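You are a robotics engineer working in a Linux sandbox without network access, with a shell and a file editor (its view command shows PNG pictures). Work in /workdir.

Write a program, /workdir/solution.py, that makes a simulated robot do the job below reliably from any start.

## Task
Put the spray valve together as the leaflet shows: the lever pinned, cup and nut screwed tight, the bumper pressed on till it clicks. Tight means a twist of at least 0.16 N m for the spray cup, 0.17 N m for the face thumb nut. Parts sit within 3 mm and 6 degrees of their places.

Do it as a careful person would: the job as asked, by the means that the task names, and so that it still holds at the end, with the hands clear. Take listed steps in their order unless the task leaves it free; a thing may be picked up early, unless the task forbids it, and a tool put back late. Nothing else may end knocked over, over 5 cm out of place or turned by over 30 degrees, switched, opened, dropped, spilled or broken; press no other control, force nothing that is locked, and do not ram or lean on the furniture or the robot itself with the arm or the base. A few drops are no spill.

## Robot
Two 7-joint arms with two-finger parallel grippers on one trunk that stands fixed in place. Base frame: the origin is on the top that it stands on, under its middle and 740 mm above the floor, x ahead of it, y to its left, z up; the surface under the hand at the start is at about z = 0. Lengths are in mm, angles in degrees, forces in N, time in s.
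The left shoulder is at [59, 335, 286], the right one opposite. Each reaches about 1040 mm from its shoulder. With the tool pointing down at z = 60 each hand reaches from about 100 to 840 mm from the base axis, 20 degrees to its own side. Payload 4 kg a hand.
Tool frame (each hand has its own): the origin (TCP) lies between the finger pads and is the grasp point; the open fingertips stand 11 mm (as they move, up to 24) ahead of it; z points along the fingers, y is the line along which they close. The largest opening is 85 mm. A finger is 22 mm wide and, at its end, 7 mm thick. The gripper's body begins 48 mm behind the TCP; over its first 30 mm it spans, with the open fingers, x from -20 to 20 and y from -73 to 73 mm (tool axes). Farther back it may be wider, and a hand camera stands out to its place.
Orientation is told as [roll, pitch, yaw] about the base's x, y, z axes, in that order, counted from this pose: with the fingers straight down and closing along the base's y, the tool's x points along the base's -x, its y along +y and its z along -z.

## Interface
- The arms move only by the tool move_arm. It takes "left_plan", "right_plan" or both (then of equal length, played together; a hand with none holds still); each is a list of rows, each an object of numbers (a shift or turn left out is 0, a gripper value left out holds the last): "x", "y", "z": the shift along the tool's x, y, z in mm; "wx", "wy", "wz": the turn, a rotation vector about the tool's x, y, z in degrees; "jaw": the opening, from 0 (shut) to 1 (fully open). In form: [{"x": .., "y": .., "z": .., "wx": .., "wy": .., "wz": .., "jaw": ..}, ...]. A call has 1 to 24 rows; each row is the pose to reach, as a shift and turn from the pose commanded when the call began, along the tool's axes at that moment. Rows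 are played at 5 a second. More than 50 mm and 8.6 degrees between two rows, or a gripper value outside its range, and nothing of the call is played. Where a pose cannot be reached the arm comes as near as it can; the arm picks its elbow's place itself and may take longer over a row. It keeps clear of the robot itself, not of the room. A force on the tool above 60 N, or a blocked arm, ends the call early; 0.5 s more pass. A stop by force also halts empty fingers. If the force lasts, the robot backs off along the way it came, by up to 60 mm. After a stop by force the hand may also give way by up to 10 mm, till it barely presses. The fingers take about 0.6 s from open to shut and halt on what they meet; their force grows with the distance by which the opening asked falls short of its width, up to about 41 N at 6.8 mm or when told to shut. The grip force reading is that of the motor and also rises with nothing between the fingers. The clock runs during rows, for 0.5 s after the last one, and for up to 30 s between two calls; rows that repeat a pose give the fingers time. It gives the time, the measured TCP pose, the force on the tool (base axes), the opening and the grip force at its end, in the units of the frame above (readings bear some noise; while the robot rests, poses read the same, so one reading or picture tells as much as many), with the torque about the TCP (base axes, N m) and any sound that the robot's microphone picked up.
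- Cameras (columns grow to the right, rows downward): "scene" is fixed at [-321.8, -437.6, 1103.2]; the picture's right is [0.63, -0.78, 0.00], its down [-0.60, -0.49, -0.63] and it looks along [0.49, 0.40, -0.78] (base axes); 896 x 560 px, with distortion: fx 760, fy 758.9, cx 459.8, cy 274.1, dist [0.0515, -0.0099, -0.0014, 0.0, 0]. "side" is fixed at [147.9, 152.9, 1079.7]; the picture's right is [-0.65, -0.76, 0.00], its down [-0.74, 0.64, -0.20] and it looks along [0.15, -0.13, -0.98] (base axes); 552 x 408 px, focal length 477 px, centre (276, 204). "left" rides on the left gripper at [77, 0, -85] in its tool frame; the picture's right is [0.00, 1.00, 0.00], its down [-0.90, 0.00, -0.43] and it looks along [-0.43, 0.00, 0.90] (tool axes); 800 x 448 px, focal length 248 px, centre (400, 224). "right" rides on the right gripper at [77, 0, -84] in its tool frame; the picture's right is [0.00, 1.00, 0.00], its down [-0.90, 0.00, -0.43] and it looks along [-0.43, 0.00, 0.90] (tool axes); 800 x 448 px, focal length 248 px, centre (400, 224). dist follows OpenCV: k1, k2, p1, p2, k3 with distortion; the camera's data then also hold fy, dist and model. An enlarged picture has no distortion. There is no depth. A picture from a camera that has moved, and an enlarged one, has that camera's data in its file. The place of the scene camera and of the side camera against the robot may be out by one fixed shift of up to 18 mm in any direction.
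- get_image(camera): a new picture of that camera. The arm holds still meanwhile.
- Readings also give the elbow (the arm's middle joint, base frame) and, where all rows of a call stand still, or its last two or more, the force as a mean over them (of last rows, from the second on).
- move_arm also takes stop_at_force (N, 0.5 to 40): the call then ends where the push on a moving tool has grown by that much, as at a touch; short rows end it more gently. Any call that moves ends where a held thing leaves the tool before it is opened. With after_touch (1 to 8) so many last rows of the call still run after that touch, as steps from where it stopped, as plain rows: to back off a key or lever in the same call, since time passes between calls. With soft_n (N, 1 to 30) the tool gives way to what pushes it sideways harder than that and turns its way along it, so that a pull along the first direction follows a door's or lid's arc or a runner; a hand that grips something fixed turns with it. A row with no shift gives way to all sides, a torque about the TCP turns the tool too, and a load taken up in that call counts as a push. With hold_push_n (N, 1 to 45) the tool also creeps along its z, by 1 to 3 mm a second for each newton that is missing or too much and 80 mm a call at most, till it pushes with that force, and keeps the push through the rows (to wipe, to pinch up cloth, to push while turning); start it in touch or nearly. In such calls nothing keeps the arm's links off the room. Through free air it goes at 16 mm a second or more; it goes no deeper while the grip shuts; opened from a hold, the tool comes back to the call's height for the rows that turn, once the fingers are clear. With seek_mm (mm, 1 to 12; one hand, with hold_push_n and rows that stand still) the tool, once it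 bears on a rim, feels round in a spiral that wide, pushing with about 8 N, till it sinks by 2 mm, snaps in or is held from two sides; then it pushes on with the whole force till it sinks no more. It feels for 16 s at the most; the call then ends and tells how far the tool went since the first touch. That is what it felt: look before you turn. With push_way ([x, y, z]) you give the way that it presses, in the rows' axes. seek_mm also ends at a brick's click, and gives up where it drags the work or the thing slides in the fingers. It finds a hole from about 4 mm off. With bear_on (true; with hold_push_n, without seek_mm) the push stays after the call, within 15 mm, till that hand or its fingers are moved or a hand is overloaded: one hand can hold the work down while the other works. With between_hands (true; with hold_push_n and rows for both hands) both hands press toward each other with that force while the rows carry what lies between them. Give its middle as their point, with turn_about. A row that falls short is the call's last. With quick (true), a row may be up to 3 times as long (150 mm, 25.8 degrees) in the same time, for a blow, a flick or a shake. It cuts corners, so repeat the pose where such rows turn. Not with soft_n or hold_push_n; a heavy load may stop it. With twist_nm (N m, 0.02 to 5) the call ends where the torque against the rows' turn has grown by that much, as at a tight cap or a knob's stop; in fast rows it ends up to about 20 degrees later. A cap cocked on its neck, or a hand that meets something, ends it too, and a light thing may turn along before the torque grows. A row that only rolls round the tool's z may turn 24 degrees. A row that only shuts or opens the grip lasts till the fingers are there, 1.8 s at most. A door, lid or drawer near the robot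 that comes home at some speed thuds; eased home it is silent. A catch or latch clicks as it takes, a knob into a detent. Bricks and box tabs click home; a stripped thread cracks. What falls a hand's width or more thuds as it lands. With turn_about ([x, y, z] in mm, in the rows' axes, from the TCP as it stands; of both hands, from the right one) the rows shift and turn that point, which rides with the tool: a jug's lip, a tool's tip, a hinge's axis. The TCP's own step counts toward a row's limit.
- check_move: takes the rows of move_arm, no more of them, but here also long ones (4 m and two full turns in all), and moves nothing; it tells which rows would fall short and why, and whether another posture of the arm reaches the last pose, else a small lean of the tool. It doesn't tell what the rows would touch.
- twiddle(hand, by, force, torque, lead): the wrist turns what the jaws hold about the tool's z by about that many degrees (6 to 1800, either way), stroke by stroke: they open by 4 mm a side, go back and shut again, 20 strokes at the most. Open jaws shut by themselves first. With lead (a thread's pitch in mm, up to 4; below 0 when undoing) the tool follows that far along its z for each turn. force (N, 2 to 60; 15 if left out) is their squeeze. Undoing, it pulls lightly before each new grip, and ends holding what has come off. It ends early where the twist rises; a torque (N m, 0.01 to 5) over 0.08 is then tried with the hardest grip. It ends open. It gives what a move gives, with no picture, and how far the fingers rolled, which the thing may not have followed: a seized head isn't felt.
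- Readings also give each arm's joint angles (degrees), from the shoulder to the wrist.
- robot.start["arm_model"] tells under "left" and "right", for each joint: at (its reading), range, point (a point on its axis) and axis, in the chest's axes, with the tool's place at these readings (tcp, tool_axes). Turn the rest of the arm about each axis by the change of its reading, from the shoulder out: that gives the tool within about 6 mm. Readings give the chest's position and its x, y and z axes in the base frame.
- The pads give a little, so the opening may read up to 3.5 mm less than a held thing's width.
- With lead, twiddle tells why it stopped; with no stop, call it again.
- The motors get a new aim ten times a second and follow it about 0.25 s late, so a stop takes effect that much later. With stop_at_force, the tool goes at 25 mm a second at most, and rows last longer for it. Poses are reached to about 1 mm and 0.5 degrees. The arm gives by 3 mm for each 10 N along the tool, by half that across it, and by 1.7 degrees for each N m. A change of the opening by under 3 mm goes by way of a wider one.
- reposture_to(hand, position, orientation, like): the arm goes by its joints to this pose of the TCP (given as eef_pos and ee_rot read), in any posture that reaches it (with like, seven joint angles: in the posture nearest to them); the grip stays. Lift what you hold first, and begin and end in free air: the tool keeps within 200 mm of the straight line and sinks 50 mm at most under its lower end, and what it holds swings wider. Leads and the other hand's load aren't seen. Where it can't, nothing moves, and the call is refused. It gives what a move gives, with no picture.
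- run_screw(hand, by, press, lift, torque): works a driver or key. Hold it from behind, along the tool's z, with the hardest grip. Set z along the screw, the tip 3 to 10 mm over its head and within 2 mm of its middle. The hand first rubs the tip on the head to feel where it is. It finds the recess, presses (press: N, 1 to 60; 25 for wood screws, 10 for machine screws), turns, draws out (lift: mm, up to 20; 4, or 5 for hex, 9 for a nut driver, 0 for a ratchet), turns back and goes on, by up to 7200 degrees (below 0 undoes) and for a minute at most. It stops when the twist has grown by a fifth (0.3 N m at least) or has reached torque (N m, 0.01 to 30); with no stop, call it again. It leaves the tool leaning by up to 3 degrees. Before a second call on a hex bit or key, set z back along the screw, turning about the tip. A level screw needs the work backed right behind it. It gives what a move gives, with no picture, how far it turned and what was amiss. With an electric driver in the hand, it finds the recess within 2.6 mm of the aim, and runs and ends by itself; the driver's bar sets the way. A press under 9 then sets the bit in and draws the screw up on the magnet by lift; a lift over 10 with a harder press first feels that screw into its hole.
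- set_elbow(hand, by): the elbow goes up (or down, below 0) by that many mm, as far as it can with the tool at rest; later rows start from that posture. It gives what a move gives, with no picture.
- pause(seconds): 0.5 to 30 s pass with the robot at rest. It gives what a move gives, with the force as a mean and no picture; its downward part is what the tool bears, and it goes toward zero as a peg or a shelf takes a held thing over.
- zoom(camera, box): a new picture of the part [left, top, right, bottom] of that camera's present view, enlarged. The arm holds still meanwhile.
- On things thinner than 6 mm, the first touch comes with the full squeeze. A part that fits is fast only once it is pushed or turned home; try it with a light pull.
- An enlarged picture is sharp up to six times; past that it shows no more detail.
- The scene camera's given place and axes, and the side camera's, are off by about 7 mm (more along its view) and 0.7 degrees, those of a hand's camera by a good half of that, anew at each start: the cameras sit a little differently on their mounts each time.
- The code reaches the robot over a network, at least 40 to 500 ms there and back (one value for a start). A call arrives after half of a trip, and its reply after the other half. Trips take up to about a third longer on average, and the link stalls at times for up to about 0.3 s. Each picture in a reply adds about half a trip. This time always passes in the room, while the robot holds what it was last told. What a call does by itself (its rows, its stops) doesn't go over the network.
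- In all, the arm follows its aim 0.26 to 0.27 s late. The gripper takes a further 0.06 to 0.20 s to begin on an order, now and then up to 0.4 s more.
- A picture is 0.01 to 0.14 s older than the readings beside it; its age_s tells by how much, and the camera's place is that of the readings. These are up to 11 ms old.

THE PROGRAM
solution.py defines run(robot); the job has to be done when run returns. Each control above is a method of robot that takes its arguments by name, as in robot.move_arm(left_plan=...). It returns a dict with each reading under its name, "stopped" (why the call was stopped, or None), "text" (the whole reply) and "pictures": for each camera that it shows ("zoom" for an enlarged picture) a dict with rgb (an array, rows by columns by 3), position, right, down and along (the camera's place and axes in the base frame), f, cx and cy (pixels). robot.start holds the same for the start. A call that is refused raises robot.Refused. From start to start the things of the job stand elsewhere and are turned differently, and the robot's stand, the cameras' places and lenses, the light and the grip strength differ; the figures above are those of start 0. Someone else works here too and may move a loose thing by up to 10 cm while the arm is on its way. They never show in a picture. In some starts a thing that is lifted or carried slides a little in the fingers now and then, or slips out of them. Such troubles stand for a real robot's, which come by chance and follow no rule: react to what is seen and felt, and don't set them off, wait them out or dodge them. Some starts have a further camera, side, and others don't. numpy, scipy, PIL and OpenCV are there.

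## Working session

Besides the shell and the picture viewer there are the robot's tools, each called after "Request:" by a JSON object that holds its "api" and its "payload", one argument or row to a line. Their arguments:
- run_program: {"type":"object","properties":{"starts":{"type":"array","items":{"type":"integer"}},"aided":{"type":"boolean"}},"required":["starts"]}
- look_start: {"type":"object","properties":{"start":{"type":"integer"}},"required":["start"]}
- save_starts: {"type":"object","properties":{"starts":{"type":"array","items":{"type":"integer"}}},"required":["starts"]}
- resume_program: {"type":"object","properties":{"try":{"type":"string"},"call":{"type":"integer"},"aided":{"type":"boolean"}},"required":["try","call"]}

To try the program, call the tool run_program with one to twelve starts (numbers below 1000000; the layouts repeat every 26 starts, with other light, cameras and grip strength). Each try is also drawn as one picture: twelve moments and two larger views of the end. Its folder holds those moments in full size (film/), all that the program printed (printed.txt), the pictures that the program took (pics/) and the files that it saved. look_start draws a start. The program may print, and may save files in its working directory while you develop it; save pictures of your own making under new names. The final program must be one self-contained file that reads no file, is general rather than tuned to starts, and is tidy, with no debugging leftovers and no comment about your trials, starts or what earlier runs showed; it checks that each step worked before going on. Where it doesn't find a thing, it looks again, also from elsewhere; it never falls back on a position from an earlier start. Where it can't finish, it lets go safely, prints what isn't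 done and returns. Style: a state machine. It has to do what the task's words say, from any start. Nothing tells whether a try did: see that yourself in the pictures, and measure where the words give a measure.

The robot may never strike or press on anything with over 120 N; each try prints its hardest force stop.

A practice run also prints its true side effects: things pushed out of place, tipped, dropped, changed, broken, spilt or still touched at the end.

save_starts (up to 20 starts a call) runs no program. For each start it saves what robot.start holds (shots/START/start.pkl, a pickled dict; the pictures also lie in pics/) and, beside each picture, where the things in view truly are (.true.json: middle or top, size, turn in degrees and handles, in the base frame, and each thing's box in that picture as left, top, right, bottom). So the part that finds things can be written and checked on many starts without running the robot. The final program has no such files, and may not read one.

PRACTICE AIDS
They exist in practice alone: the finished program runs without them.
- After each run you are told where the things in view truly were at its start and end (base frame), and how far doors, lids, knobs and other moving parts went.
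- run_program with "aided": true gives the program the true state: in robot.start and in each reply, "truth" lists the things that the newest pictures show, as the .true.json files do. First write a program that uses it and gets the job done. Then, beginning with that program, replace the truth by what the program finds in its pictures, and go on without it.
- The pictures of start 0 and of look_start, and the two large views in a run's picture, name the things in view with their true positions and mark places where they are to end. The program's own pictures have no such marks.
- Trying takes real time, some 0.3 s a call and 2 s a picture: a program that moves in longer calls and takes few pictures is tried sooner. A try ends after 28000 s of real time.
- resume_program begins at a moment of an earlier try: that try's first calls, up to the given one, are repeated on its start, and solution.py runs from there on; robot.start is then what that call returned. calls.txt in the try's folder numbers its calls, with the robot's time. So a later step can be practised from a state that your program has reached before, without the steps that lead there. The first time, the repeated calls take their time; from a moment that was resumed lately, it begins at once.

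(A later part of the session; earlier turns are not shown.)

```bash
cd /workdir; cat src/k_*.py src/l_*.py
```

```text
# --------------------------------------------------------------- the bench

LOOSE = (RING, LEVER, BUMPER, CUP, GASKET, FACE, CARTRIDGE, PIN, NUT, RESTRICTOR, STRAINER)
FOOT, HEAD = Part("valve foot", BODY.shape[:1]), Part("valve head", BODY.shape[1:])
# Where the left hand looks from (x, y, z and its camera's bearing), in turn; the right one mirrors it.
STATIONS = ((300, 230, 470, 180), (400, 120, 430, 0), (200, 90, 380, -50), (480, 440, 440, 180), (290, 560, 400, 10))


class Sighting:
    """A part laid onto some views, and how well it fits them."""

    def __init__(self, part, T, views, spans, frame=None, scenery=()):
        frame = shift(*part.centre(T)) if frame is None else frame
        fit = Fit(part.shape, T, views, spans, frame, scenery, part.grain)
        self.pose, self.support = fit.pose, fit.support
        self.merit = fit.support * likeness(part, fit.pose, views, scenery)


class Bench:
    """What is known of the things on the table."""

    def __init__(self, room, hands):
        self.room, self.hands = room, hands
        self.fixtures, self.places, self.fitted, self.mistakes = [], {}, {}, []
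        self.cradles, self.fallen = {}, set()

    @property
    def body(self):
        return self.places[BODY]

    def assembly(self):
        """The body and the parts on it, each with its pose."""
        return [(BODY, self.body), *((part, self.body @ T) for part, T in self.fitted.items())]

    def in_hand(self):
        return [(hand.part, hand.pose @ hand.held) for hand in self.hands if hand.part]

    def scenery(self, *without):
        """What may hide a part near the body."""
        things = [(part.shape, T) for part, T in self.assembly() + self.in_hand() if part not in without]
        return things + [finger for hand in self.hands if hand.part for finger in fingers(hand.pose, hand.opening)]

    def note(self, part, T):
        self.places[part] = T
        things = self.assembly() if part is BODY else [(part, T)]
        self.room.things[part.name] = [solid for thing, U in things for solid in thing.solids(U)]

    def forget(self, part):
        self.places.pop(part, None)
        self.room.things.pop(part.name, None)

    def note_fitted(self, part, T):
        self.forget(part)
        self.fitted[part] = T
        self.note(BODY, self.body)

    def note_loose(self, part, T=None):
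        """A part is not on the body after all; T: where it is, if that is known."""
        self.fitted.pop(part, None)
        self.note(BODY, self.body)
        if T is not None:
            self.note(part, T)

    def tray_under(self, point):
        return next((T for part, T in self.fixtures if part is TRAY and np.all(np.abs(carry(inverse(T), point)[:2]) < [168, 128])), None)

    def level(self, part, point):
        """The height of what a part lies on at a point."""
        if part is BODY:
            return 0.0
        if BODY in self.places and np.all(np.abs(carry(inverse(self.body), point)[:2]) < BODY.high[:2]):
            return PLATE_TOP
        if self.tray_under(point) is None:
            return 0.0
        return part.levels[1] if norm((point - self.cradles.get(part, point))[:2]) < 12.0 else TRAY_FLOOR

    def note_cradle(self, part, T):
        tray = self.tray_under(T[:3, 3])
        if part in CRADLES and tray is not None:
            frame = placed(tray if part.round_about is Z else T, T[:3, 3] * [1, 1, 0])
            self.cradles[part] = T[:3, 3]
            self.room.things[part.name + " cradle"] = [block(frame, low, high) for low, high in CRADLES[part]]

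    # -- the whole table

    def take_station(self, hand, T):
        if abs(T[1, 3]) < 200.0:
            hand.other.make_way()
        hand.travel(T)

    def views_from(self, station):
        views, T = [], placed(pointing(station[3]), station[:3])
        for hand, tool in zip(self.hands, (T, mirrored(T))):
            try:
                self.take_station(hand, tool)
                views.append(hand.overlook())
            except Trouble as trouble:
                print(trouble)
        return views

    def look_again(self, view, points):
        self.take_station(view.hand, view.tool)
        return view.hand.look(points, 12.0)

    def find_fixtures(self, survey):
        for part, solids in ((LEAFLET, leaflet_solids), (TRAY, tray_solids), (TRAY, tray_solids)):
            if sum(other is part for other, _ in self.fixtures) < (2 if part is TRAY else 1):
                merit, T, _ = survey.find(part, self.within_reach, self.fixtures)
                if merit > 0.25:
                    self.fixtures.append((part, placed(T, T[:3, 3] * [1, 1, 0])))
                    self.room.things["%s %d" % (part.name, len(self.fixtures))] = solids(self.fixtures[-1][1])
        return len(self.fixtures) == 3

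    def within_reach(self, places):
        """Which of some places are on the table, in whose middle the leaflet stands, and near enough."""
        near = (places[:, 0] > -150.0) & (np.hypot(places[:, 0], places[:, 1]) < 900.0)
        for T in [T for part, T in self.fixtures if part is LEAFLET]:
            near &= np.abs(carry(inverse(T), places)[:, 1]) < TABLE_HALF + 20.0
        return near

    def find_part(self, survey, part, known, look_again):
        """The merit and the pose of a part's best sighting, set onto what it lies on."""
        def allowed(places):
            wrong = [np.linalg.norm(places[:, :2] - spot[:2], axis=1) < 6.0 for other, spot in self.mistakes if other is part]
            return self.within_reach(places) & (np.sum(wrong, axis=0) < 2)

        if part is BODY:
            whole = [piece.moved(T) for thing, T in [(BODY, np.eye(4)), *self.fitted.items()] for piece in thing.shape]
            merit, T, _ = survey.find(Part(BODY.name, whole, levels=(0.0,)), allowed, known)
            return merit, self.body if T is not None and BODY in self.places and max(apart(T, self.body)) < 4.0 else T
        best = survey.find(part, allowed, known, part.rests[:1], look_again)
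        if len(part.rests) > 1 and best[0] < (0.5 if part in self.fallen else SURE):
            lying = survey.find(part, allowed, known, part.rests[1:], look_again if best[0] < SURE else None)
            best = lying if lying[0] > best[0] + 0.05 else best
        merit, T, view = best
        if T is None:
            return merit, T
        sight = part.centre(T) - view.eye
        return merit, shift(*sight / sight[2] * (self.level(part, T[:3, 3]) - part.foot(T))) @ T

    def survey(self, needed):
        """Find all that lies about anew, from further stations too until the needed parts are found; gives their merits."""
        held = [part for part, _ in self.in_hand()]
        merits = {part: 0.0 for part in (BODY, *LOOSE) if part not in self.fitted and part not in held}
        for station in STATIONS:
            survey = Survey(self.views_from(station))
            complete = self.find_fixtures(survey)
            for part in [part for part, merit in merits.items() if merit < SURE]:
                known = self.fixtures + self.in_hand() + (self.assembly() if merits.get(BODY, 0.0) >= SURE else [])
                known += [(other, self.places[other]) for other in LOOSE if merits.get(other, 0.0) >= SURE]
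                merit, T = self.find_part(survey, part, known, self.look_again if part in needed else None)
                if merit > max(merits[part], DOUBTFUL):
                    merits[part] = merit
                    self.note(part, T)
            if complete and all(merits.get(part, 1.0) >= SURE for part in needed):
                break
        for part in [part for part, merit in merits.items() if merit == 0.0]:
            self.forget(part)
        return merits

    def free_places(self, part, rest):
        """Poses in which a part can lie by itself, on the table or in a tray, at spots that are well spread."""
        solids = above_floor(self.room.solids((part.name,)))
        spots = np.array([(x, y, 8.0) for x in range(170, 561, 15) for y in range(-375, 376, 15)])
        rooms = clearance(spots[:, None], solids, part.radius + 45.0)
        merits = np.where(rooms > 25.0, rooms - 0.1 * np.linalg.norm(spots - [340.0, 0.0, 8.0], axis=1), -np.inf)
        for _ in range(9):
            if merits.max() > -np.inf:
                spot = spots[np.argmax(merits)]
                merits[np.linalg.norm(spots - spot, axis=1) < 70.0] = -np.inf
                level = 0.0 if self.tray_under(spot) is None else TRAY_FLOOR
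                places = [shift(*spot[:2], level) @ turn(Z, yaw) @ rest for yaw in range(0, 360, 30)]
                yield [T for T in places if clearance(carry(T, part.skin), solids) > 12.0]

    # -- close up

    def sight(self, part, T, views, spans, frame=None, scenery=(), least=DOUBTFUL):
        sighting = Sighting(part, T, views, spans, frame, scenery)
        if sighting.merit < least:
            raise Trouble("the %s is not seen where it should be" % part.name)
        return sighting.pose

    def sight_loose(self, part, views):
        """Set right the place of a part that lies about; one that has fallen may lean or be reversed."""
        def attempt(T, lean=0.0):
            swivel = part.has_yaw(T) * np.clip(400.0 / part.radius, 6.0, 10.0)
            pitch = max(lean, 6.0 * (part.round_about is X and part.foot(T) < 7.0))
            frame = shift(*part.centre(T)) @ turn(Z, bearing(T[:3, 0]))
            return Sighting(part, T, views, [6, 6, 4 * (part is not BODY), lean, pitch, swivel], frame, scenery)

        T, scenery = self.places[part], self.scenery(part)
        best, floor = attempt(T), shift(*part.centre(T)[:2], self.level(part, T[:3, 3]))
        if part.round_about is Z and T[2, 2] < 0.9:
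            self.fallen.add(part)
            upright = attempt(floor @ part.rests[0])
            best = upright if upright.merit > 0.9 * best.merit else best
        if part is LEVER and best.merit < 0.45:
            tumbled = [attempt(attempt(floor @ turn(Z, bearing(T[:3, 0])) @ rest).pose, 6.0) for rest in part.rests]
            best = max([best, *tumbled], key=lambda sighting: sighting.merit)
        if part is not BODY and (part in self.fallen or best.merit < SURE):
            for start in [best.pose, T] + [part.reversed(T)] * (part is NUT):
                leaning = attempt(start, 10.0)
                best = leaning if leaning.merit > 1.2 * best.merit else best
        if part.round_about is Z and best.merit < SURE:
            starts = [floor @ part.resting(heading(way) * slope + Z) for slope in (0.4, 1.1) for way in range(0, 360, 45)]
            leaning = attempt(max((attempt(start, 12.0) for start in starts), key=lambda sighting: sighting.merit).pose, 6.0)
            best = leaning if leaning.merit > 1.4 * best.merit else best
        if best.merit < (0.25 if part is BODY else DOUBTFUL):
            self.mistakes.append((part, part.centre(T)))
            raise Trouble("the %s is not seen where it should be" % part.name)
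        T, level = best.pose, self.level(part, best.pose[:3, 3])
        if 0.1 < abs(part.foot(T) - level) < 2.0:
            T = Sighting(part, raised(T, level - part.foot(T)), views, [1.5, 1.5, 0, 0, 0, 2.0 * part.has_yaw(T)], scenery=scenery).pose
        self.note(part, self.right_way_up(part, T, views))

    def right_way_up(self, part, T, views):
        return part.reversed(T) if part in MARKS and part in self.fallen and seems_reversed(part, T, views) else T

    def sight_valve(self, views):
        """Set the body's place right by the look of its head, or of the cup once that is on it."""
        top, body = CUP if CUP in self.fitted else HEAD, raised(self.body, -self.body[2, 3])
        T = body @ self.fitted.get(top, np.eye(4))
        seen = self.sight(top, T, views, [4, 4, 1.5 * (len(views) > 1), 0, 0, 3.0 * (top is HEAD)], shift(*body[:3, 3] + 160.0 * Z),
                          self.scenery(BODY if top is HEAD else top), 0.22)
        body = seen @ inverse(T) @ body
        self.note(BODY, raised(body, np.clip(body[2, 3], -1.5, 1.5) - body[2, 3]))

    def sight_held(self, hand, views):
        """Set right how the part lies in the fingers, in which it may have slid or turned."""
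        part, T = hand.part, hand.pose @ hand.held
        frame, scenery = hand.pose @ shift(*tip(part) - 5.0 * Z), self.scenery(part)
        swing_span = min(2.0, 90.0 / part.radius)
        best = Sighting(part, T, views, [*[0.6 * len(views)] * 3, 1.0, swing_span, 1.0], frame, scenery)
        for pitches, gain in (((0.0,), 1.1), ((-10.0, 10.0, -22.0, 22.0), 1.15)):
            for pitch in pitches:
                wide = Sighting(part, about(frame, turn(Y, pitch)) @ T, views, [5, 1, 5, 2, 6, 2], frame, scenery)
                best = wide if wide.merit > gain * best.merit else best
            if best.merit > SURE:
                break
        if best.merit < DOUBTFUL:
            raise Trouble("the %s is not seen in the fingers" % part.name)
        taken_upright = hand.held[2, 2] < -0.95
        hand.held = inverse(hand.pose) @ (best.pose if taken_upright else self.right_way_up(part, best.pose, views))


# ---------------------------------------------------------------- fetching
# A way is a list of tool poses. A use is a function: for a hand and its grip it gives the cost and the way of what is to be done.

Plan = collections.namedtuple("Plan", "cost hand place grip opening")
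NO_WAY = (np.inf, None)


class NoGrip(Trouble):
    """A part cannot be taken as it lies."""


def cheapest(rows):
    return min([NO_WAY, *rows], key=lambda row: row[0])


def hover(part, place, tool):
    """The tool raised till its fingers are well above a part."""
    return raised(tool, carry(place, part.skin)[:, 2].max() - carry(tool, tip(part))[2] + 32.0)


def remembered(use):
    """A use that is worked out only once for grips that are turned alike."""
    known = {}

    def recall(hand, grip):
        key = hand, grip[:3, :3].round(2).tobytes()
        if key not in known:
            known[key] = use(hand, grip)
        return known[key]

    return recall


class Fetcher:
    """Takes parts up with grips that suit their use, and sets them down."""

    def __init__(self, bench):
        self.bench, self.room, self.hands = bench, bench.room, bench.hands
        self.tried = []

    def best_way(self, hand, part, ways):
        """The cost and the poses of the way that suits a hand best."""
        solids = self.room.solids((BODY.name, part.name, "stand")) + hand.other.solids(parked=True)
        return cheapest((hand.cost(way, WIDTHS[part], solids), way) for way in ways)

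    def fitting(self, part, hands):
        """The use of putting a part onto the body, by one of the hands."""
        return lambda hand, grip: self.best_way(hand, part, fitting_ways(part, self.bench.body, grip)) if hand in hands else NO_WAY

    def setting(self, part, hands):
        """The use of setting a part down, if that can be where one of the hands can then take it for fitting."""
        fitting, stages = remembered(self.fitting(part, hands)), {}

        def stage_cost(place):
            cost = self.plan(part, place, working_grips, fitting, 2.0).cost
            return cost if cost < np.inf else 500.0 + self.plan(part, place, moving_grips, None, 2.0).cost

        def stages_for(rest):
            for places in self.bench.free_places(part, rest):
                yield from zip(map(stage_cost, places) if part.has_yaw(rest) else [*map(stage_cost, places[:1])] * len(places), places)

        def use(hand, grip):
            rest, best = rest_for(part, grip), NO_WAY
            if rest.round(1).tobytes() not in stages:
                stages[rest.round(1).tobytes()] = sorted(stages_for(rest), key=lambda row: row[0])
            solids, opening = self.room.solids((part.name,)) + hand.other.solids(parked=True), WIDTHS[part] + 14.0
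            for cost, place in stages[rest.round(1).tobytes()]:
                way = [hover(part, place, place @ grip), place @ grip]
                if cost < best[0] and clearance(carry(way[1], hand_skin(opening)), above_floor(solids)) > 5.0:
                    best = cheapest([best, (cost + hand.cost(way, opening, solids), way)])
            return best

        return use

    def plan(self, part, T, grips, use, least_room, hands=None):
        """The cheapest of the grips that leave the fingers enough room; one that has been tried in vain costs more."""
        solids = self.room.solids((part.name, "stand", part.name + " cradle" if part.round_about is X else ""))
        best, reaches = Plan(np.inf, *[None] * 4), {}
        for penalty, place, grip, opening in sorted(grips(part, T), key=lambda row: row[0]):
            if penalty >= best.cost:
                break
            tool, skin = place @ grip, np.vstack([hand_skin(opening), hand_skin(WIDTHS[part])])
            tips = carry(tool, skin[skin[:, 2] > -60.0])
            room, room_above = clearance(np.array([tips, tips + 4.0 * Z]), solids, 6.0)
            penalty += 6.0 * (6.0 - room_above) + 150.0 * np.clip(1.0 - room, 0.0, 1.0)
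            penalty += 60.0 * sum(np.dot(apart(tool, other), [1.0, 0.5]) < 12.0 for other in self.tried)
            for hand in (hands or self.hands) if room >= least_room and penalty < best.cost else ():
                cost, reach = penalty + (use(hand, grip)[0] if use else 0.0), (hand, tool[:3, :3].round(2).tobytes(), opening)
                if cost < best.cost and reach not in reaches:
                    reaches[reach] = hand.cost([hover(part, place, tool), tool], opening, solids + hand.other.solids(parked=True))
                if cost + reaches.get(reach, np.inf) < best.cost:
                    best = Plan(cost + reaches[reach], hand, place, grip, opening)
        return best

    def choose_grip(self, part, grips, use, least_room, hands):
        if part not in self.bench.places:
            raise Trouble("the %s has not been found" % part.name)
        plan = self.plan(part, self.bench.places[part], grips, use, least_room, hands)
        if plan.hand is None:
            raise NoGrip("no grip suits the %s as it lies" % part.name)
        return plan

    def take(self, part, use, hands, grips=working_grips):
        """Shut one of the hands on a part."""
        use = use and remembered(use)
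        _, hand, place, grip, opening = self.choose_grip(part, grips, use, -1.5, hands)
        hand.other.make_way()
        above = hover(part, place, place @ grip)
        self.tried.append(place @ grip)
        views = hand.look_twice(carry(place, part.skin), hand.aside(above), above, opening)
        self.tried.pop()
        self.bench.sight_loose(part, views)
        _, hand, place, grip, opening = self.choose_grip(part, grips, use, 0.0, [hand])
        tool, above = place @ grip, hover(part, place, place @ grip)
        self.tried.append(tool)
        hand.travel(above, opening)
        hand.way_out = [above]
        hand.approach(raised(tool, 8.0), 5.0, 4.0)
        hand.trim(raised(tool, 8.0), Z, 0.6)
        # For a shallow hold the fingers go down till they touch.
        depth = part.high[2] - carry(grip, [tip(part, -11.0), tip(part, 11.0)])[:, 2].min()
        shallow = part in (RING, STRAINER) and depth < 4.0
        touched = hand.slide(((tool - hand.pose)[2, 3] - 3.0 * shallow) * Z, 1.5, stop_at_force=4.0 - shallow)["stopped"]
        if (hand.pose - tool)[2, 3] > 2.5:
            raise Trouble("the fingers have met something at the %s" % part.name)
        lying = self.bench.places[part]
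        self.bench.sight(part, lying, [hand.look(carry(lying, part.skin))], [1.5, 1.5, 0, 0, 0, 0], least=0.1)
        if not (touched or shallow):
            hand.trim(tool, within=0.7)
        hand.grip(part, shift(*(inverse(hand.pose) @ tool)[:3, 3] * [1, 0, 1]) @ inverse(grip))
        self.tried.pop()
        self.bench.forget(part)
        return hand

    def lift(self, part, use, hands, grips=working_grips):
        hand = self.take(part, use, hands, grips)
        hand.withdraw()
        return hand

    def fetch(self, part, hands):
        """The hand that then holds the part for fitting; where no grip will do at once, the part is first moved to a better place."""
        fitting = self.fitting(part, hands)
        for hand in self.hands:
            if hand.part is part and fitting(hand, inverse(hand.held))[1]:
                return hand
            if hand.part is part or hand.part and hand in hands:
                self.put_down(hand, self.setting(hand.part, hands if hand.part is part else self.hands))
        for _ in range(2):
            try:
                return self.lift(part, fitting, hands)
            except NoGrip:
                self.set_aside(part, hands)
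        return self.lift(part, fitting, hands)

    def set_aside(self, part, users):
        setting = self.setting(part, users)
        self.put_down(self.lift(part, setting, [hand for hand in self.hands if not hand.part], moving_grips), setting)

    def plain_way_down(self, hand):
        """A way to set down what a hand holds just as it hangs under the upright tool."""
        part, grip = hand.part, inverse(hand.held)
        rest, solids = part.resting(-grip[:3, 2]), self.room.solids() + hand.other.solids(parked=True)
        rest = raised(rest, max(4.0 - carry(rest @ grip, tip(part))[2], 0.0))
        ways = [[hover(part, place, place @ grip), place @ grip] for places in self.bench.free_places(part, rest) for place in places]
        return cheapest((hand.cost(way, WIDTHS[part] + 14.0, solids), way) for way in ways)[1]

    def put_down(self, hand, setting):
        """Lower what the hand holds till the table bears it, and let go."""
        part, way = hand.part, setting(hand, inverse(hand.held))[1] or self.plain_way_down(hand)
        if way is None:
            raise Trouble("there is no place to set the %s down" % part.name)
        hand.other.make_way()
        hand.travel(way[0])
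        hand.way_out = way[:1]
        if not hand.line(raised(way[1], 8.0), 4.0, stop_at_force=2.5)["stopped"]:
            hand.line(raised(way[1], -3.0), 1.5, stop_at_force=2.5)
        place = hand.pose @ hand.held
        hand.release(WIDTHS[part] + 14.0)
        self.bench.note(part, raised(place, self.bench.level(part, place[:3, 3]) - part.foot(place)))
        hand.way_out.insert(0, hand.goal @ shift(z=-15.0))
        hand.withdraw()
```

```bash
cd /workdir; sed -n 222,270p src/n_job.py; cat src/e_*.py
```

```text
    def thread_ring(self):
        hand, way = self.bring(RING)
        hand.other.make_way()
        hand.travel(way[0])
        self.measure(hand)
        way = self.way(hand)
        hand.way_out = way[:1]
        hand.line(way[0], 10.0)
        hand.trim(way[0], Z, 0.6)
        error = shift(*(hand.goal - way[0])[:3, 3] * [1, 1, 0])
        path = [error @ P for A, B in zip(way, way[1:]) for P in blend(A, B, 8.0, 5.0)]
        if hand.play(path, stop_at_force=5.0)["stopped"] and (hand.pose @ hand.held)[2, 3] > 42.0:
            hand.way_out = [T for T in way[::-1] if (T @ hand.held)[2, 3] > (hand.pose @ hand.held)[2, 3]]
            raise Trouble("the ring has caught on the body")
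        hand.way_out = way[::-1]
        hand.trim(way[-1], Z)
        hand.slide(-14.0 * Z, 2.0, stop_at_force=2.5)
        hand.slide(Z)
        self.settle_ring(hand, shift(y=40.0 * np.sign(inverse(hand.held)[1, 3]), z=-105.0))
        return "centre_ring"

    def ring_error(self, view, ring):
        """The shift that would centre the ring from the pose that a view shows, judged against the body's foot in that view."""
        foot = self.bench.sight(FOOT, self.bench.body, [view], [4, 4, 0, 0, 0, 2], scenery=self.bench.scenery(), least=0.1)
        return (foot - ring)[:3, 3] * [1, 1, 0]

    def settle_ring(self, hand, retreat):
        """Slide the held ring until it is seen to lie evenly round the post, and leave it there."""
        bench = self.bench
        for _ in range(3):
            hand.way_out = [hand.goal @ shift(z=-25.0), hand.goal @ retreat]
            view = hand.look(carry(bench.body, FOOT.skin))
            ring = Sighting(RING, hand.pose @ hand.held, [view], [8, 8, 0, 0, 0, 0], scenery=bench.scenery(RING))
            error = self.ring_error(view, ring.pose)
            print("NOTE held", error)
            if ring.merit < SURE or norm(error) < 0.7:
                break
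            hand.held = inverse(hand.pose) @ ring.pose
            hand.slide(error, 3.0, stop_at_force=4.0)
        self.let_go(hand, 5.5)
        hand.withdraw()

    def centre_ring(self):
        """See that the ring lies evenly round the body's post, and slide it there if it does not."""
        bench, hand, errors = self.bench, self.worker, []
        bench.note(BODY, raised(bench.body, -bench.body[2, 3]))
        for turns in (range(0, 360, 30), (-150, 180, 150)):
            hand.travel(self.over_valve(hand, 250.0, turns))
            view = hand.look(carry(bench.body, FOOT.skin))


# ------------------------------------------------------------------- hands

GIVE = 0.3  # mm by which the arm yields for each N


class Trouble(Exception):
    """A step did not go as planned."""


class NoWay(Trouble):
    """A hand cannot get to a pose."""


class Misfit(Trouble):
    """A part is seen to sit badly."""


class Link:
    """The line to the robot; it keeps the newest readings."""

    def __init__(self, robot):
        self.robot = robot
        self.readings, self.sounds = dict(robot.start), []

    def call(self, name, **arguments):
        reply = getattr(self.robot, name)(**arguments)
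        self.readings.update(reply)
        self.sounds += [word.strip(",;.") for line in reply["text"].splitlines() if line.startswith("heard") for word in line.split()[1:]]
        return reply


class Hand:
    def __init__(self, link, room, side):
        self.link, self.room, self.side = link, room, side
        self.other = None
        self.part, self.held, self.width = None, np.eye(4), 0.0
        self.way_out, self.trail = [], collections.deque(maxlen=4)
        start = link.robot.start
        self.linkage = Linkage(start["arm_model"][side], np.array(start["chest position"]), side)
        self.correction = np.eye(4)
        self.bias = np.zeros(3)
        self.aim = self.reading
        self.note_bias(View(start["pictures"][side]))
        self.park = placed(pointing(0.0), self.linkage.shoulder + [300.0, 160.0 * self.linkage.out, 90.0])

    def read(self, name):
        return self.link.readings[self.side + "_" + name]

    @property
    def reading(self):
        return from_reading(self.read("eef_pos"), self.read("ee_rot"))

    @property
    def pose(self):
        return shift(*self.bias) @ self.reading

    @property
    def joints(self):
        return np.array(self.read("joint angles"), float)

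    @property
    def opening(self):
        return float(self.read("gripper_width"))

    @property
    def load(self):
        """Points on what the hand holds, in the tool frame."""
        return carry(self.held, self.part.skin[::5]) if self.part else np.zeros((0, 3))

    def grip(self, part, held):
        """Shut the fingers on a part; held: its pose in the tool frame."""
        opening = self.opening
        self.set_fingers(WIDTHS[part] - 10.0)
        if abs(self.opening - width_of(part, held)) > 3.5:
            self.set_fingers(opening)
            raise Trouble("the fingers did not get hold of the %s" % part.name)
        self.part, self.held, self.width = part, held, self.opening

    def check_hold(self, reply):
        for hand in (self.other, self):
            told = hand is self and "left the tool" in (reply["stopped"] or "")
            if hand.part and (told or hand.opening < hand.width - 4.0):
                name, hand.part = hand.part.name, None
                raise Trouble("the %s has left the fingers" % name)

    def note_bias(self, view):
        """A picture tells the tool's place more exactly than the pose reading does."""
        bias = (view.given @ inverse(MOUNT))[:3, 3] - self.reading[:3, 3]
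        if norm(bias) < 2.5:
            self.bias = bias

    # -- moving

    def rows(self, poses, opening=None):
        rows, last = [], np.zeros(3)
        for T in poses:
            step = inverse(self.aim) @ shift(*-self.bias) @ T
            vector = turn_vector(step)
            last = min((vector + 360.0 * k * unit(vector) for k in (-1, 0, 1)), key=lambda v: norm(v - last))
            row = dict(zip(("x", "y", "z", "wx", "wy", "wz"), map(float, [*step[:3, 3], *last])))
            if opening is not None:
                row["jaw"] = float(np.clip(opening / FULL_OPENING, 0.0, 1.0))
            rows.append(row)
        return rows

    @property
    def goal(self):
        """The pose that the hand was last told to take."""
        return shift(*self.bias) @ self.aim

    def play(self, poses, opening=None, **options):
        """Go through the poses; the reply of the last call, which may have been stopped."""
        for first in range(0, len(poses), 24):
            batch = poses[first:first + 24]
            reply = self.link.call("move_arm", **{self.side + "_plan": self.rows(batch, opening)}, **options)
            self.aim = shift(*-self.bias) @ batch[-1]
            distance, angle = apart(self.aim, self.reading)
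            ended = reply["stopped"] or distance > 12.0 or angle > 5.0
            force = np.array(self.read("contact_force"))
            if ended or opening is None and distance > 2.5 and norm(force) < 2.5:
                self.aim = self.reading
            elif "hold_push_n" in options:
                way = self.reading[:3, :3] @ options.get("push_way", Z)
                self.aim = shift(*-GIVE * way * (force @ way)) @ self.reading
            self.check_hold(reply)
            if ended:
                break
        return reply

    def line(self, T, step=45.0, opening=None, **options):
        return self.play(blend(self.goal, T, step, min(8.0, step)), opening, **options)

    def slide(self, vector, step=45.0, opening=None, **options):
        return self.line(shift(*vector) @ self.goal, step, opening, **options)

    def set_fingers(self, opening, rows=1):
        return self.play([self.goal] * rows, opening)

    def approach(self, T, step=12.0, force=6.0):
        """Go straight to T, which should be free of all touch."""
        if self.line(T, step, stop_at_force=force)["stopped"] or apart(self.pose, T)[0] > 5.0:
            raise Trouble("the %s hand met something on its way" % self.side)

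    def trim(self, T, across=np.zeros(3), within=0.35):
        """Take out what is left of the error at T, all of it or that across a direction."""
        for _ in range(3):
            error = T[:3, 3] - self.pose[:3, 3]
            error -= across * (error @ across)
            if norm(error) <= within:
                break
            self.slide(0.8 * error)

    def press(self, way, force, **options):
        """Creep along a way (in the base frame) until the tool pushes with that force."""
        return self.play([self.goal] * 5, hold_push_n=force, push_way=[float(v) for v in way @ self.goal[:3, :3]], **options)

    def feed(self, way, length, slack, asides):
        """Slide on, giving way at each touch; where the load sticks, try again a little aside. Whether it got far enough."""
        start, origin, gone, asides = self.goal, self.pose, 0.0, list(asides)
        while True:
            self.slide((length - gone) * way, 1.0, stop_at_force=3.0)
            before, gone = gone, (self.pose - origin)[:3, 3] @ way
            if gone > length - slack:
                return True
            if gone < before + 1.0:
                self.slide(-gone * way, 6.0, stop_at_force=6.0)
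                if not asides:
                    return False
                aside = shift(*asides.pop(0))
                self.line(aside @ start, 3.0)
                self.trim(aside @ origin, way, 0.3)
                gone = (self.pose - origin)[:3, 3] @ way

    def release(self, opening):
        self.part = None
        self.set_fingers(opening, 2)

    def withdraw(self):
        """Leave the work by the way that was noted for it; a part that holds the hand back is let go."""
        while self.way_out:
            if self.line(self.way_out[0], 20.0, stop_at_force=8.0)["stopped"] and self.part:
                name = self.part.name
                self.release(self.opening + 8.0)
                raise Trouble("the %s does not come free" % name)
            self.way_out.pop(0)

    def work(self, name, **arguments):
        """A control that moves the hand by itself."""
        reply = self.link.call(name, hand=self.side, **arguments)
        self.aim = self.reading
        self.check_hold(reply)
        return reply

    def solids(self, parked=False):
        """This arm and hand, as an obstacle to the other."""
        T, joints = (self.park, self.linkage.solve(self.park, [15.0])[0]) if parked else (self.pose, self.joints)
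        return [*(ball(centre, 62.0) for centre in self.linkage.balls(joints)), post(T, 55, -350, -165),
                block(T, [-55, -60, -170], [97, 60, -80]), block(T, [-20, -75, -80], [20, 75, -15]),
                block(T, [-11, -self.opening / 2 - 14, -15], [11, self.opening / 2 + 14, 24]),
                *(self.part.solids(T @ self.held) if self.part else ())]

    def room_along(self, poses, joints, skin, solids):
        """How much room the hand and the arm have at each of some poses."""
        arm = clearance(np.array([self.linkage.balls(q)[3:] for q in joints]), solids, 80.0) - 50.0
        return np.minimum(clearance(np.array([carry(T, skin) for T in poses]), solids), arm)

    def halts(self, T, joints):
        """Places to halt at near a pose: drawn back, raised, upright high above it, or folded up to get past the mast."""
        halts = []
        for back, up in ((50, 0), (110, 0), (0, 70), (40, 130), (0, max(300.0 - T[2, 3], 40.0)), (90, 220)):
            P = raised(T @ shift(z=-back), up)
            near = self.linkage.posture(P, joints)
            if near is not None and self.linkage.margin(near) > 1.5:
                halts.append((P, near))
        away = (T[:3, 3] - self.linkage.shoulder) * [1, 1, 0]
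        for reach, height, swivel in ((np.clip(norm(away), 300.0, 560.0), 320.0, 15.0), (330.0, 420.0, 15.0), (170.0, 460.0, 0.0)):
            spot = self.linkage.shoulder * [1, 1, 0] + reach * unit(away) + height * Z
            near = self.linkage.solve(placed(DOWN, spot), [swivel])[0]
            near[6] = np.clip(joints[6], -160.0, 160.0)
            halts.append((placed(self.linkage.forward(near)[0], spot), near))
        return halts

    def route(self, T, barred, least, growth):
        """The quickest way to T as a list of halts (pose and joints), or None; the room asked for grows away from its ends."""
        goal = self.linkage.posture(T, self.joints)
        if goal is None:
            return None
        skin = np.vstack([hand_skin(self.opening)[::3], self.load])
        solids = self.room.solids() + self.other.solids()
        stops = [(self.pose, self.joints), (T, goal)]
        ends = list(zip([self.pose, T], np.minimum(self.room_along(*zip(*stops), skin, solids), least)))
        stops += self.halts(*stops[0]) + self.halts(*stops[1])
        stops += [(self.linkage.forward(self.linkage.rest)[0], self.linkage.rest), *self.trail]

        def toll(start, end):
            """What a leg costs beyond its length: a wide one has to be driven in parts."""
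            poses, joints = self.linkage.sweep(*start, *end)
            wanted = [min(28.0, *(room + growth * np.dot(apart(P, E), [1, 2]) for E, room in ends)) - 2.0 for P in poses]
            if np.any(self.room_along(poses, joints, skin, solids) < wanted):
                return np.inf
            places = np.array([P[:3, 3] for P in poses])
            bulge = np.linalg.norm(places - np.linspace(places[0], places[-1], len(poses)), axis=1).max()
            return bulge * (bulge > 170.0) + 200.0 * (places[:, 2].min() < places[[0, -1], 2].min() - 40.0)

        postures = np.array([joints for _, joints in stops])
        lengths = np.abs(postures[:, None] - postures).max(2) + 22.0
        for start, end in barred:
            lengths[np.ix_(np.abs(postures - start).max(1) < 6.0, np.abs(postures - end).max(1) < 1.0)] = np.inf
        tried = set()
        while True:
            before = csgraph.dijkstra(lengths, indices=0, return_predecessors=True)[1]
            if before[1] < 0:
                return None
            path = [1]
            while path[0] != 0:
                path.insert(0, before[path[0]])
            for leg in zip(path, path[1:]):
                extra = 0.0 if leg in tried else toll(stops[leg[0]], stops[leg[1]])
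                tried |= {leg, leg[::-1]}
                if extra:
                    lengths[leg, leg[::-1]] += extra
                    break
            else:
                return [stops[i] for i in path[1:]]

    def drive(self, T, joints, halvings=2):
        """Go to T by the joints, in halves if the robot finds the move too wide; False if it will not."""
        position, orientation = to_reading(shift(*-self.bias) @ T)
        try:
            self.work("reposture_to", position=position, orientation=orientation, like=[float(q) for q in joints])
        except self.link.robot.Refused:
            halts = list(zip(*self.linkage.sweep(self.pose, self.joints, T, joints)))
            return halvings > 0 and all(self.drive(*halt, halvings - 1) for halt in (halts[len(halts) // 2], (T, joints)))
        distance, angle = apart(self.pose, T)
        if distance > 8.0 or angle > 4.0:
            raise Trouble("the %s arm was stopped on its way" % self.side)
        self.aim = shift(*-self.bias) @ T
        return True

    def travel(self, T, opening=None):
        """Go to T by a way that keeps clear of the room and of the other arm."""
        barred = []
        while len(barred) < 5:
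            halts = [] if max(apart(self.pose, T)) < 2.0 else self.route(T, barred, 28.0, 0.15) or self.route(T, barred, 7.0, 0.05)
            if halts is None:
                break
            for halt in halts:
                self.trail.append((self.pose, self.joints))
                if not self.drive(*halt):
                    barred.append((self.joints, halt[1]))
                    break
            else:
                if opening is not None and abs(opening - self.opening) > 1.5:
                    self.set_fingers(opening)
                return
        raise NoWay("the %s hand finds no way to its goal" % self.side)

    def make_way(self):
        if apart(self.pose, self.park)[0] > 20.0:
            self.travel(self.park)

    def cost(self, poses, opening, solids, room=8.0, fingers=False):
        """The effort of going through some poses; infinite if the arm cannot, or if it or the hand has too little room."""
        postures = [self.linkage.posture(poses[0], self.joints)]
        for T in poses[1:]:
            if postures[-1] is not None:
                postures.append(self.linkage.posture(T, postures[-1]))
        if postures[-1] is None or np.abs(np.diff(postures, axis=0)).max(initial=0.0) > 100.0:
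            return np.inf
        margin = self.linkage.margin(np.array(postures)).min()
        skin = hand_skin(opening)
        if margin < 2.0 or self.room_along(poses, postures, skin[fingers | (skin[:, 2] < -30.0)], solids).min() < room:
            return np.inf
        return 0.15 * np.abs(postures[0] - self.joints).max() + 0.15 * max(0.0, 22.0 - margin) ** 2

    # -- looking

    def aside(self, T):
        """A pose near T from which the camera sees the same things at another angle."""
        solids = self.room.solids() + self.other.solids()
        for rise, way in itertools.product((35.0, 90.0), (180.0, 120.0, -120.0, 70.0, -70.0)):
            P = shift(*65.0 * heading(bearing(T[:3, 0]) + way) + rise * Z) @ T
            if self.cost([P], FULL_OPENING, solids, 15.0, fingers=True) < np.inf:
                return P
        return raised(T, 70.0)

    def watch(self, points, scenery):
        """Go to where the camera sees some points from the side, at a wide angle to the other hand's; whether it got there."""
        target, solids = points.mean(0), self.room.solids() + self.other.solids()
        other_sight = unit((self.other.pose @ MOUNT)[:3, 3] - target)

        def cost(T):
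            eye = (T @ MOUNT)[:3, 3]
            effort = self.cost([T], self.opening, solids, 28.0, fingers=True)
            return effort + 150.0 * hidden(points, eye, scenery).mean() + 120.0 * max(unit(eye - target) @ other_sight, 0.0) ** 2

        poses = [shift(*target) @ pointing(camera) @ turn(X, -22.0 * side) @ shift(-10.0, -140.0 * side, -105.0)
                 for camera in range(0, 360, 20) for side in (1, -1)]
        for effort, k in sorted((cost(T), k) for k, T in enumerate(poses))[:3]:
            try:
                if effort < np.inf:
                    self.travel(poses[k])
                    return True
            except NoWay:
                continue
        return False

    def zoom(self, box):
        """An enlarged picture of this hand's camera, taken at rest; a whole one without a box."""
        for _ in range(4):
            before = self.reading
            if box is None:
                picture = self.link.call("get_image", camera=self.side)["pictures"][self.side]
            else:
                picture = self.link.call("zoom", camera=self.side, box=[int(round(v)) for v in box])["pictures"]["zoom"]
            if np.dot(apart(before, self.reading), [1.0, 2.0]) < 0.6:
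                break
        view = View(picture, self.correction)
        self.note_bias(view)
        view.hand, view.tool, view.opening = self, view.given @ inverse(MOUNT), self.opening
        return view

    def look(self, points, margin=6.0):
        """A picture enlarged to hold some points and a margin round them."""
        c = carry(inverse(self.pose @ MOUNT @ self.correction), points)
        depths, middle = np.maximum(c[:, 2:], 20.0), np.array([WIDTH, HEIGHT]) / 2
        low, high = (FOCAL * (c[:, :2] - margin) / depths).min(0), (FOCAL * (c[:, :2] + margin) / depths).max(0)
        half = middle * np.clip(((high - low) / 2 / middle).max(), 1 / 6, 1.0)
        centre = np.clip(middle + (low + high) / 2, half, 2 * middle - half)
        return self.zoom([*(centre - half), *(centre + half)])

    def look_twice(self, points, first, second, opening=None):
        """Pictures of some points from two poses."""
        views = []
        for T in (first, second):
            self.travel(T, opening)
            views.append(self.look(points, 10.0))
        return views

    def overlook(self):
        """A fine view of all that lies under the hand."""
        return mosaic(self.zoom(None), [self.zoom([u, v, u + 240, v + 135]) for u in (160, 400) for v in (0, 130)])
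```

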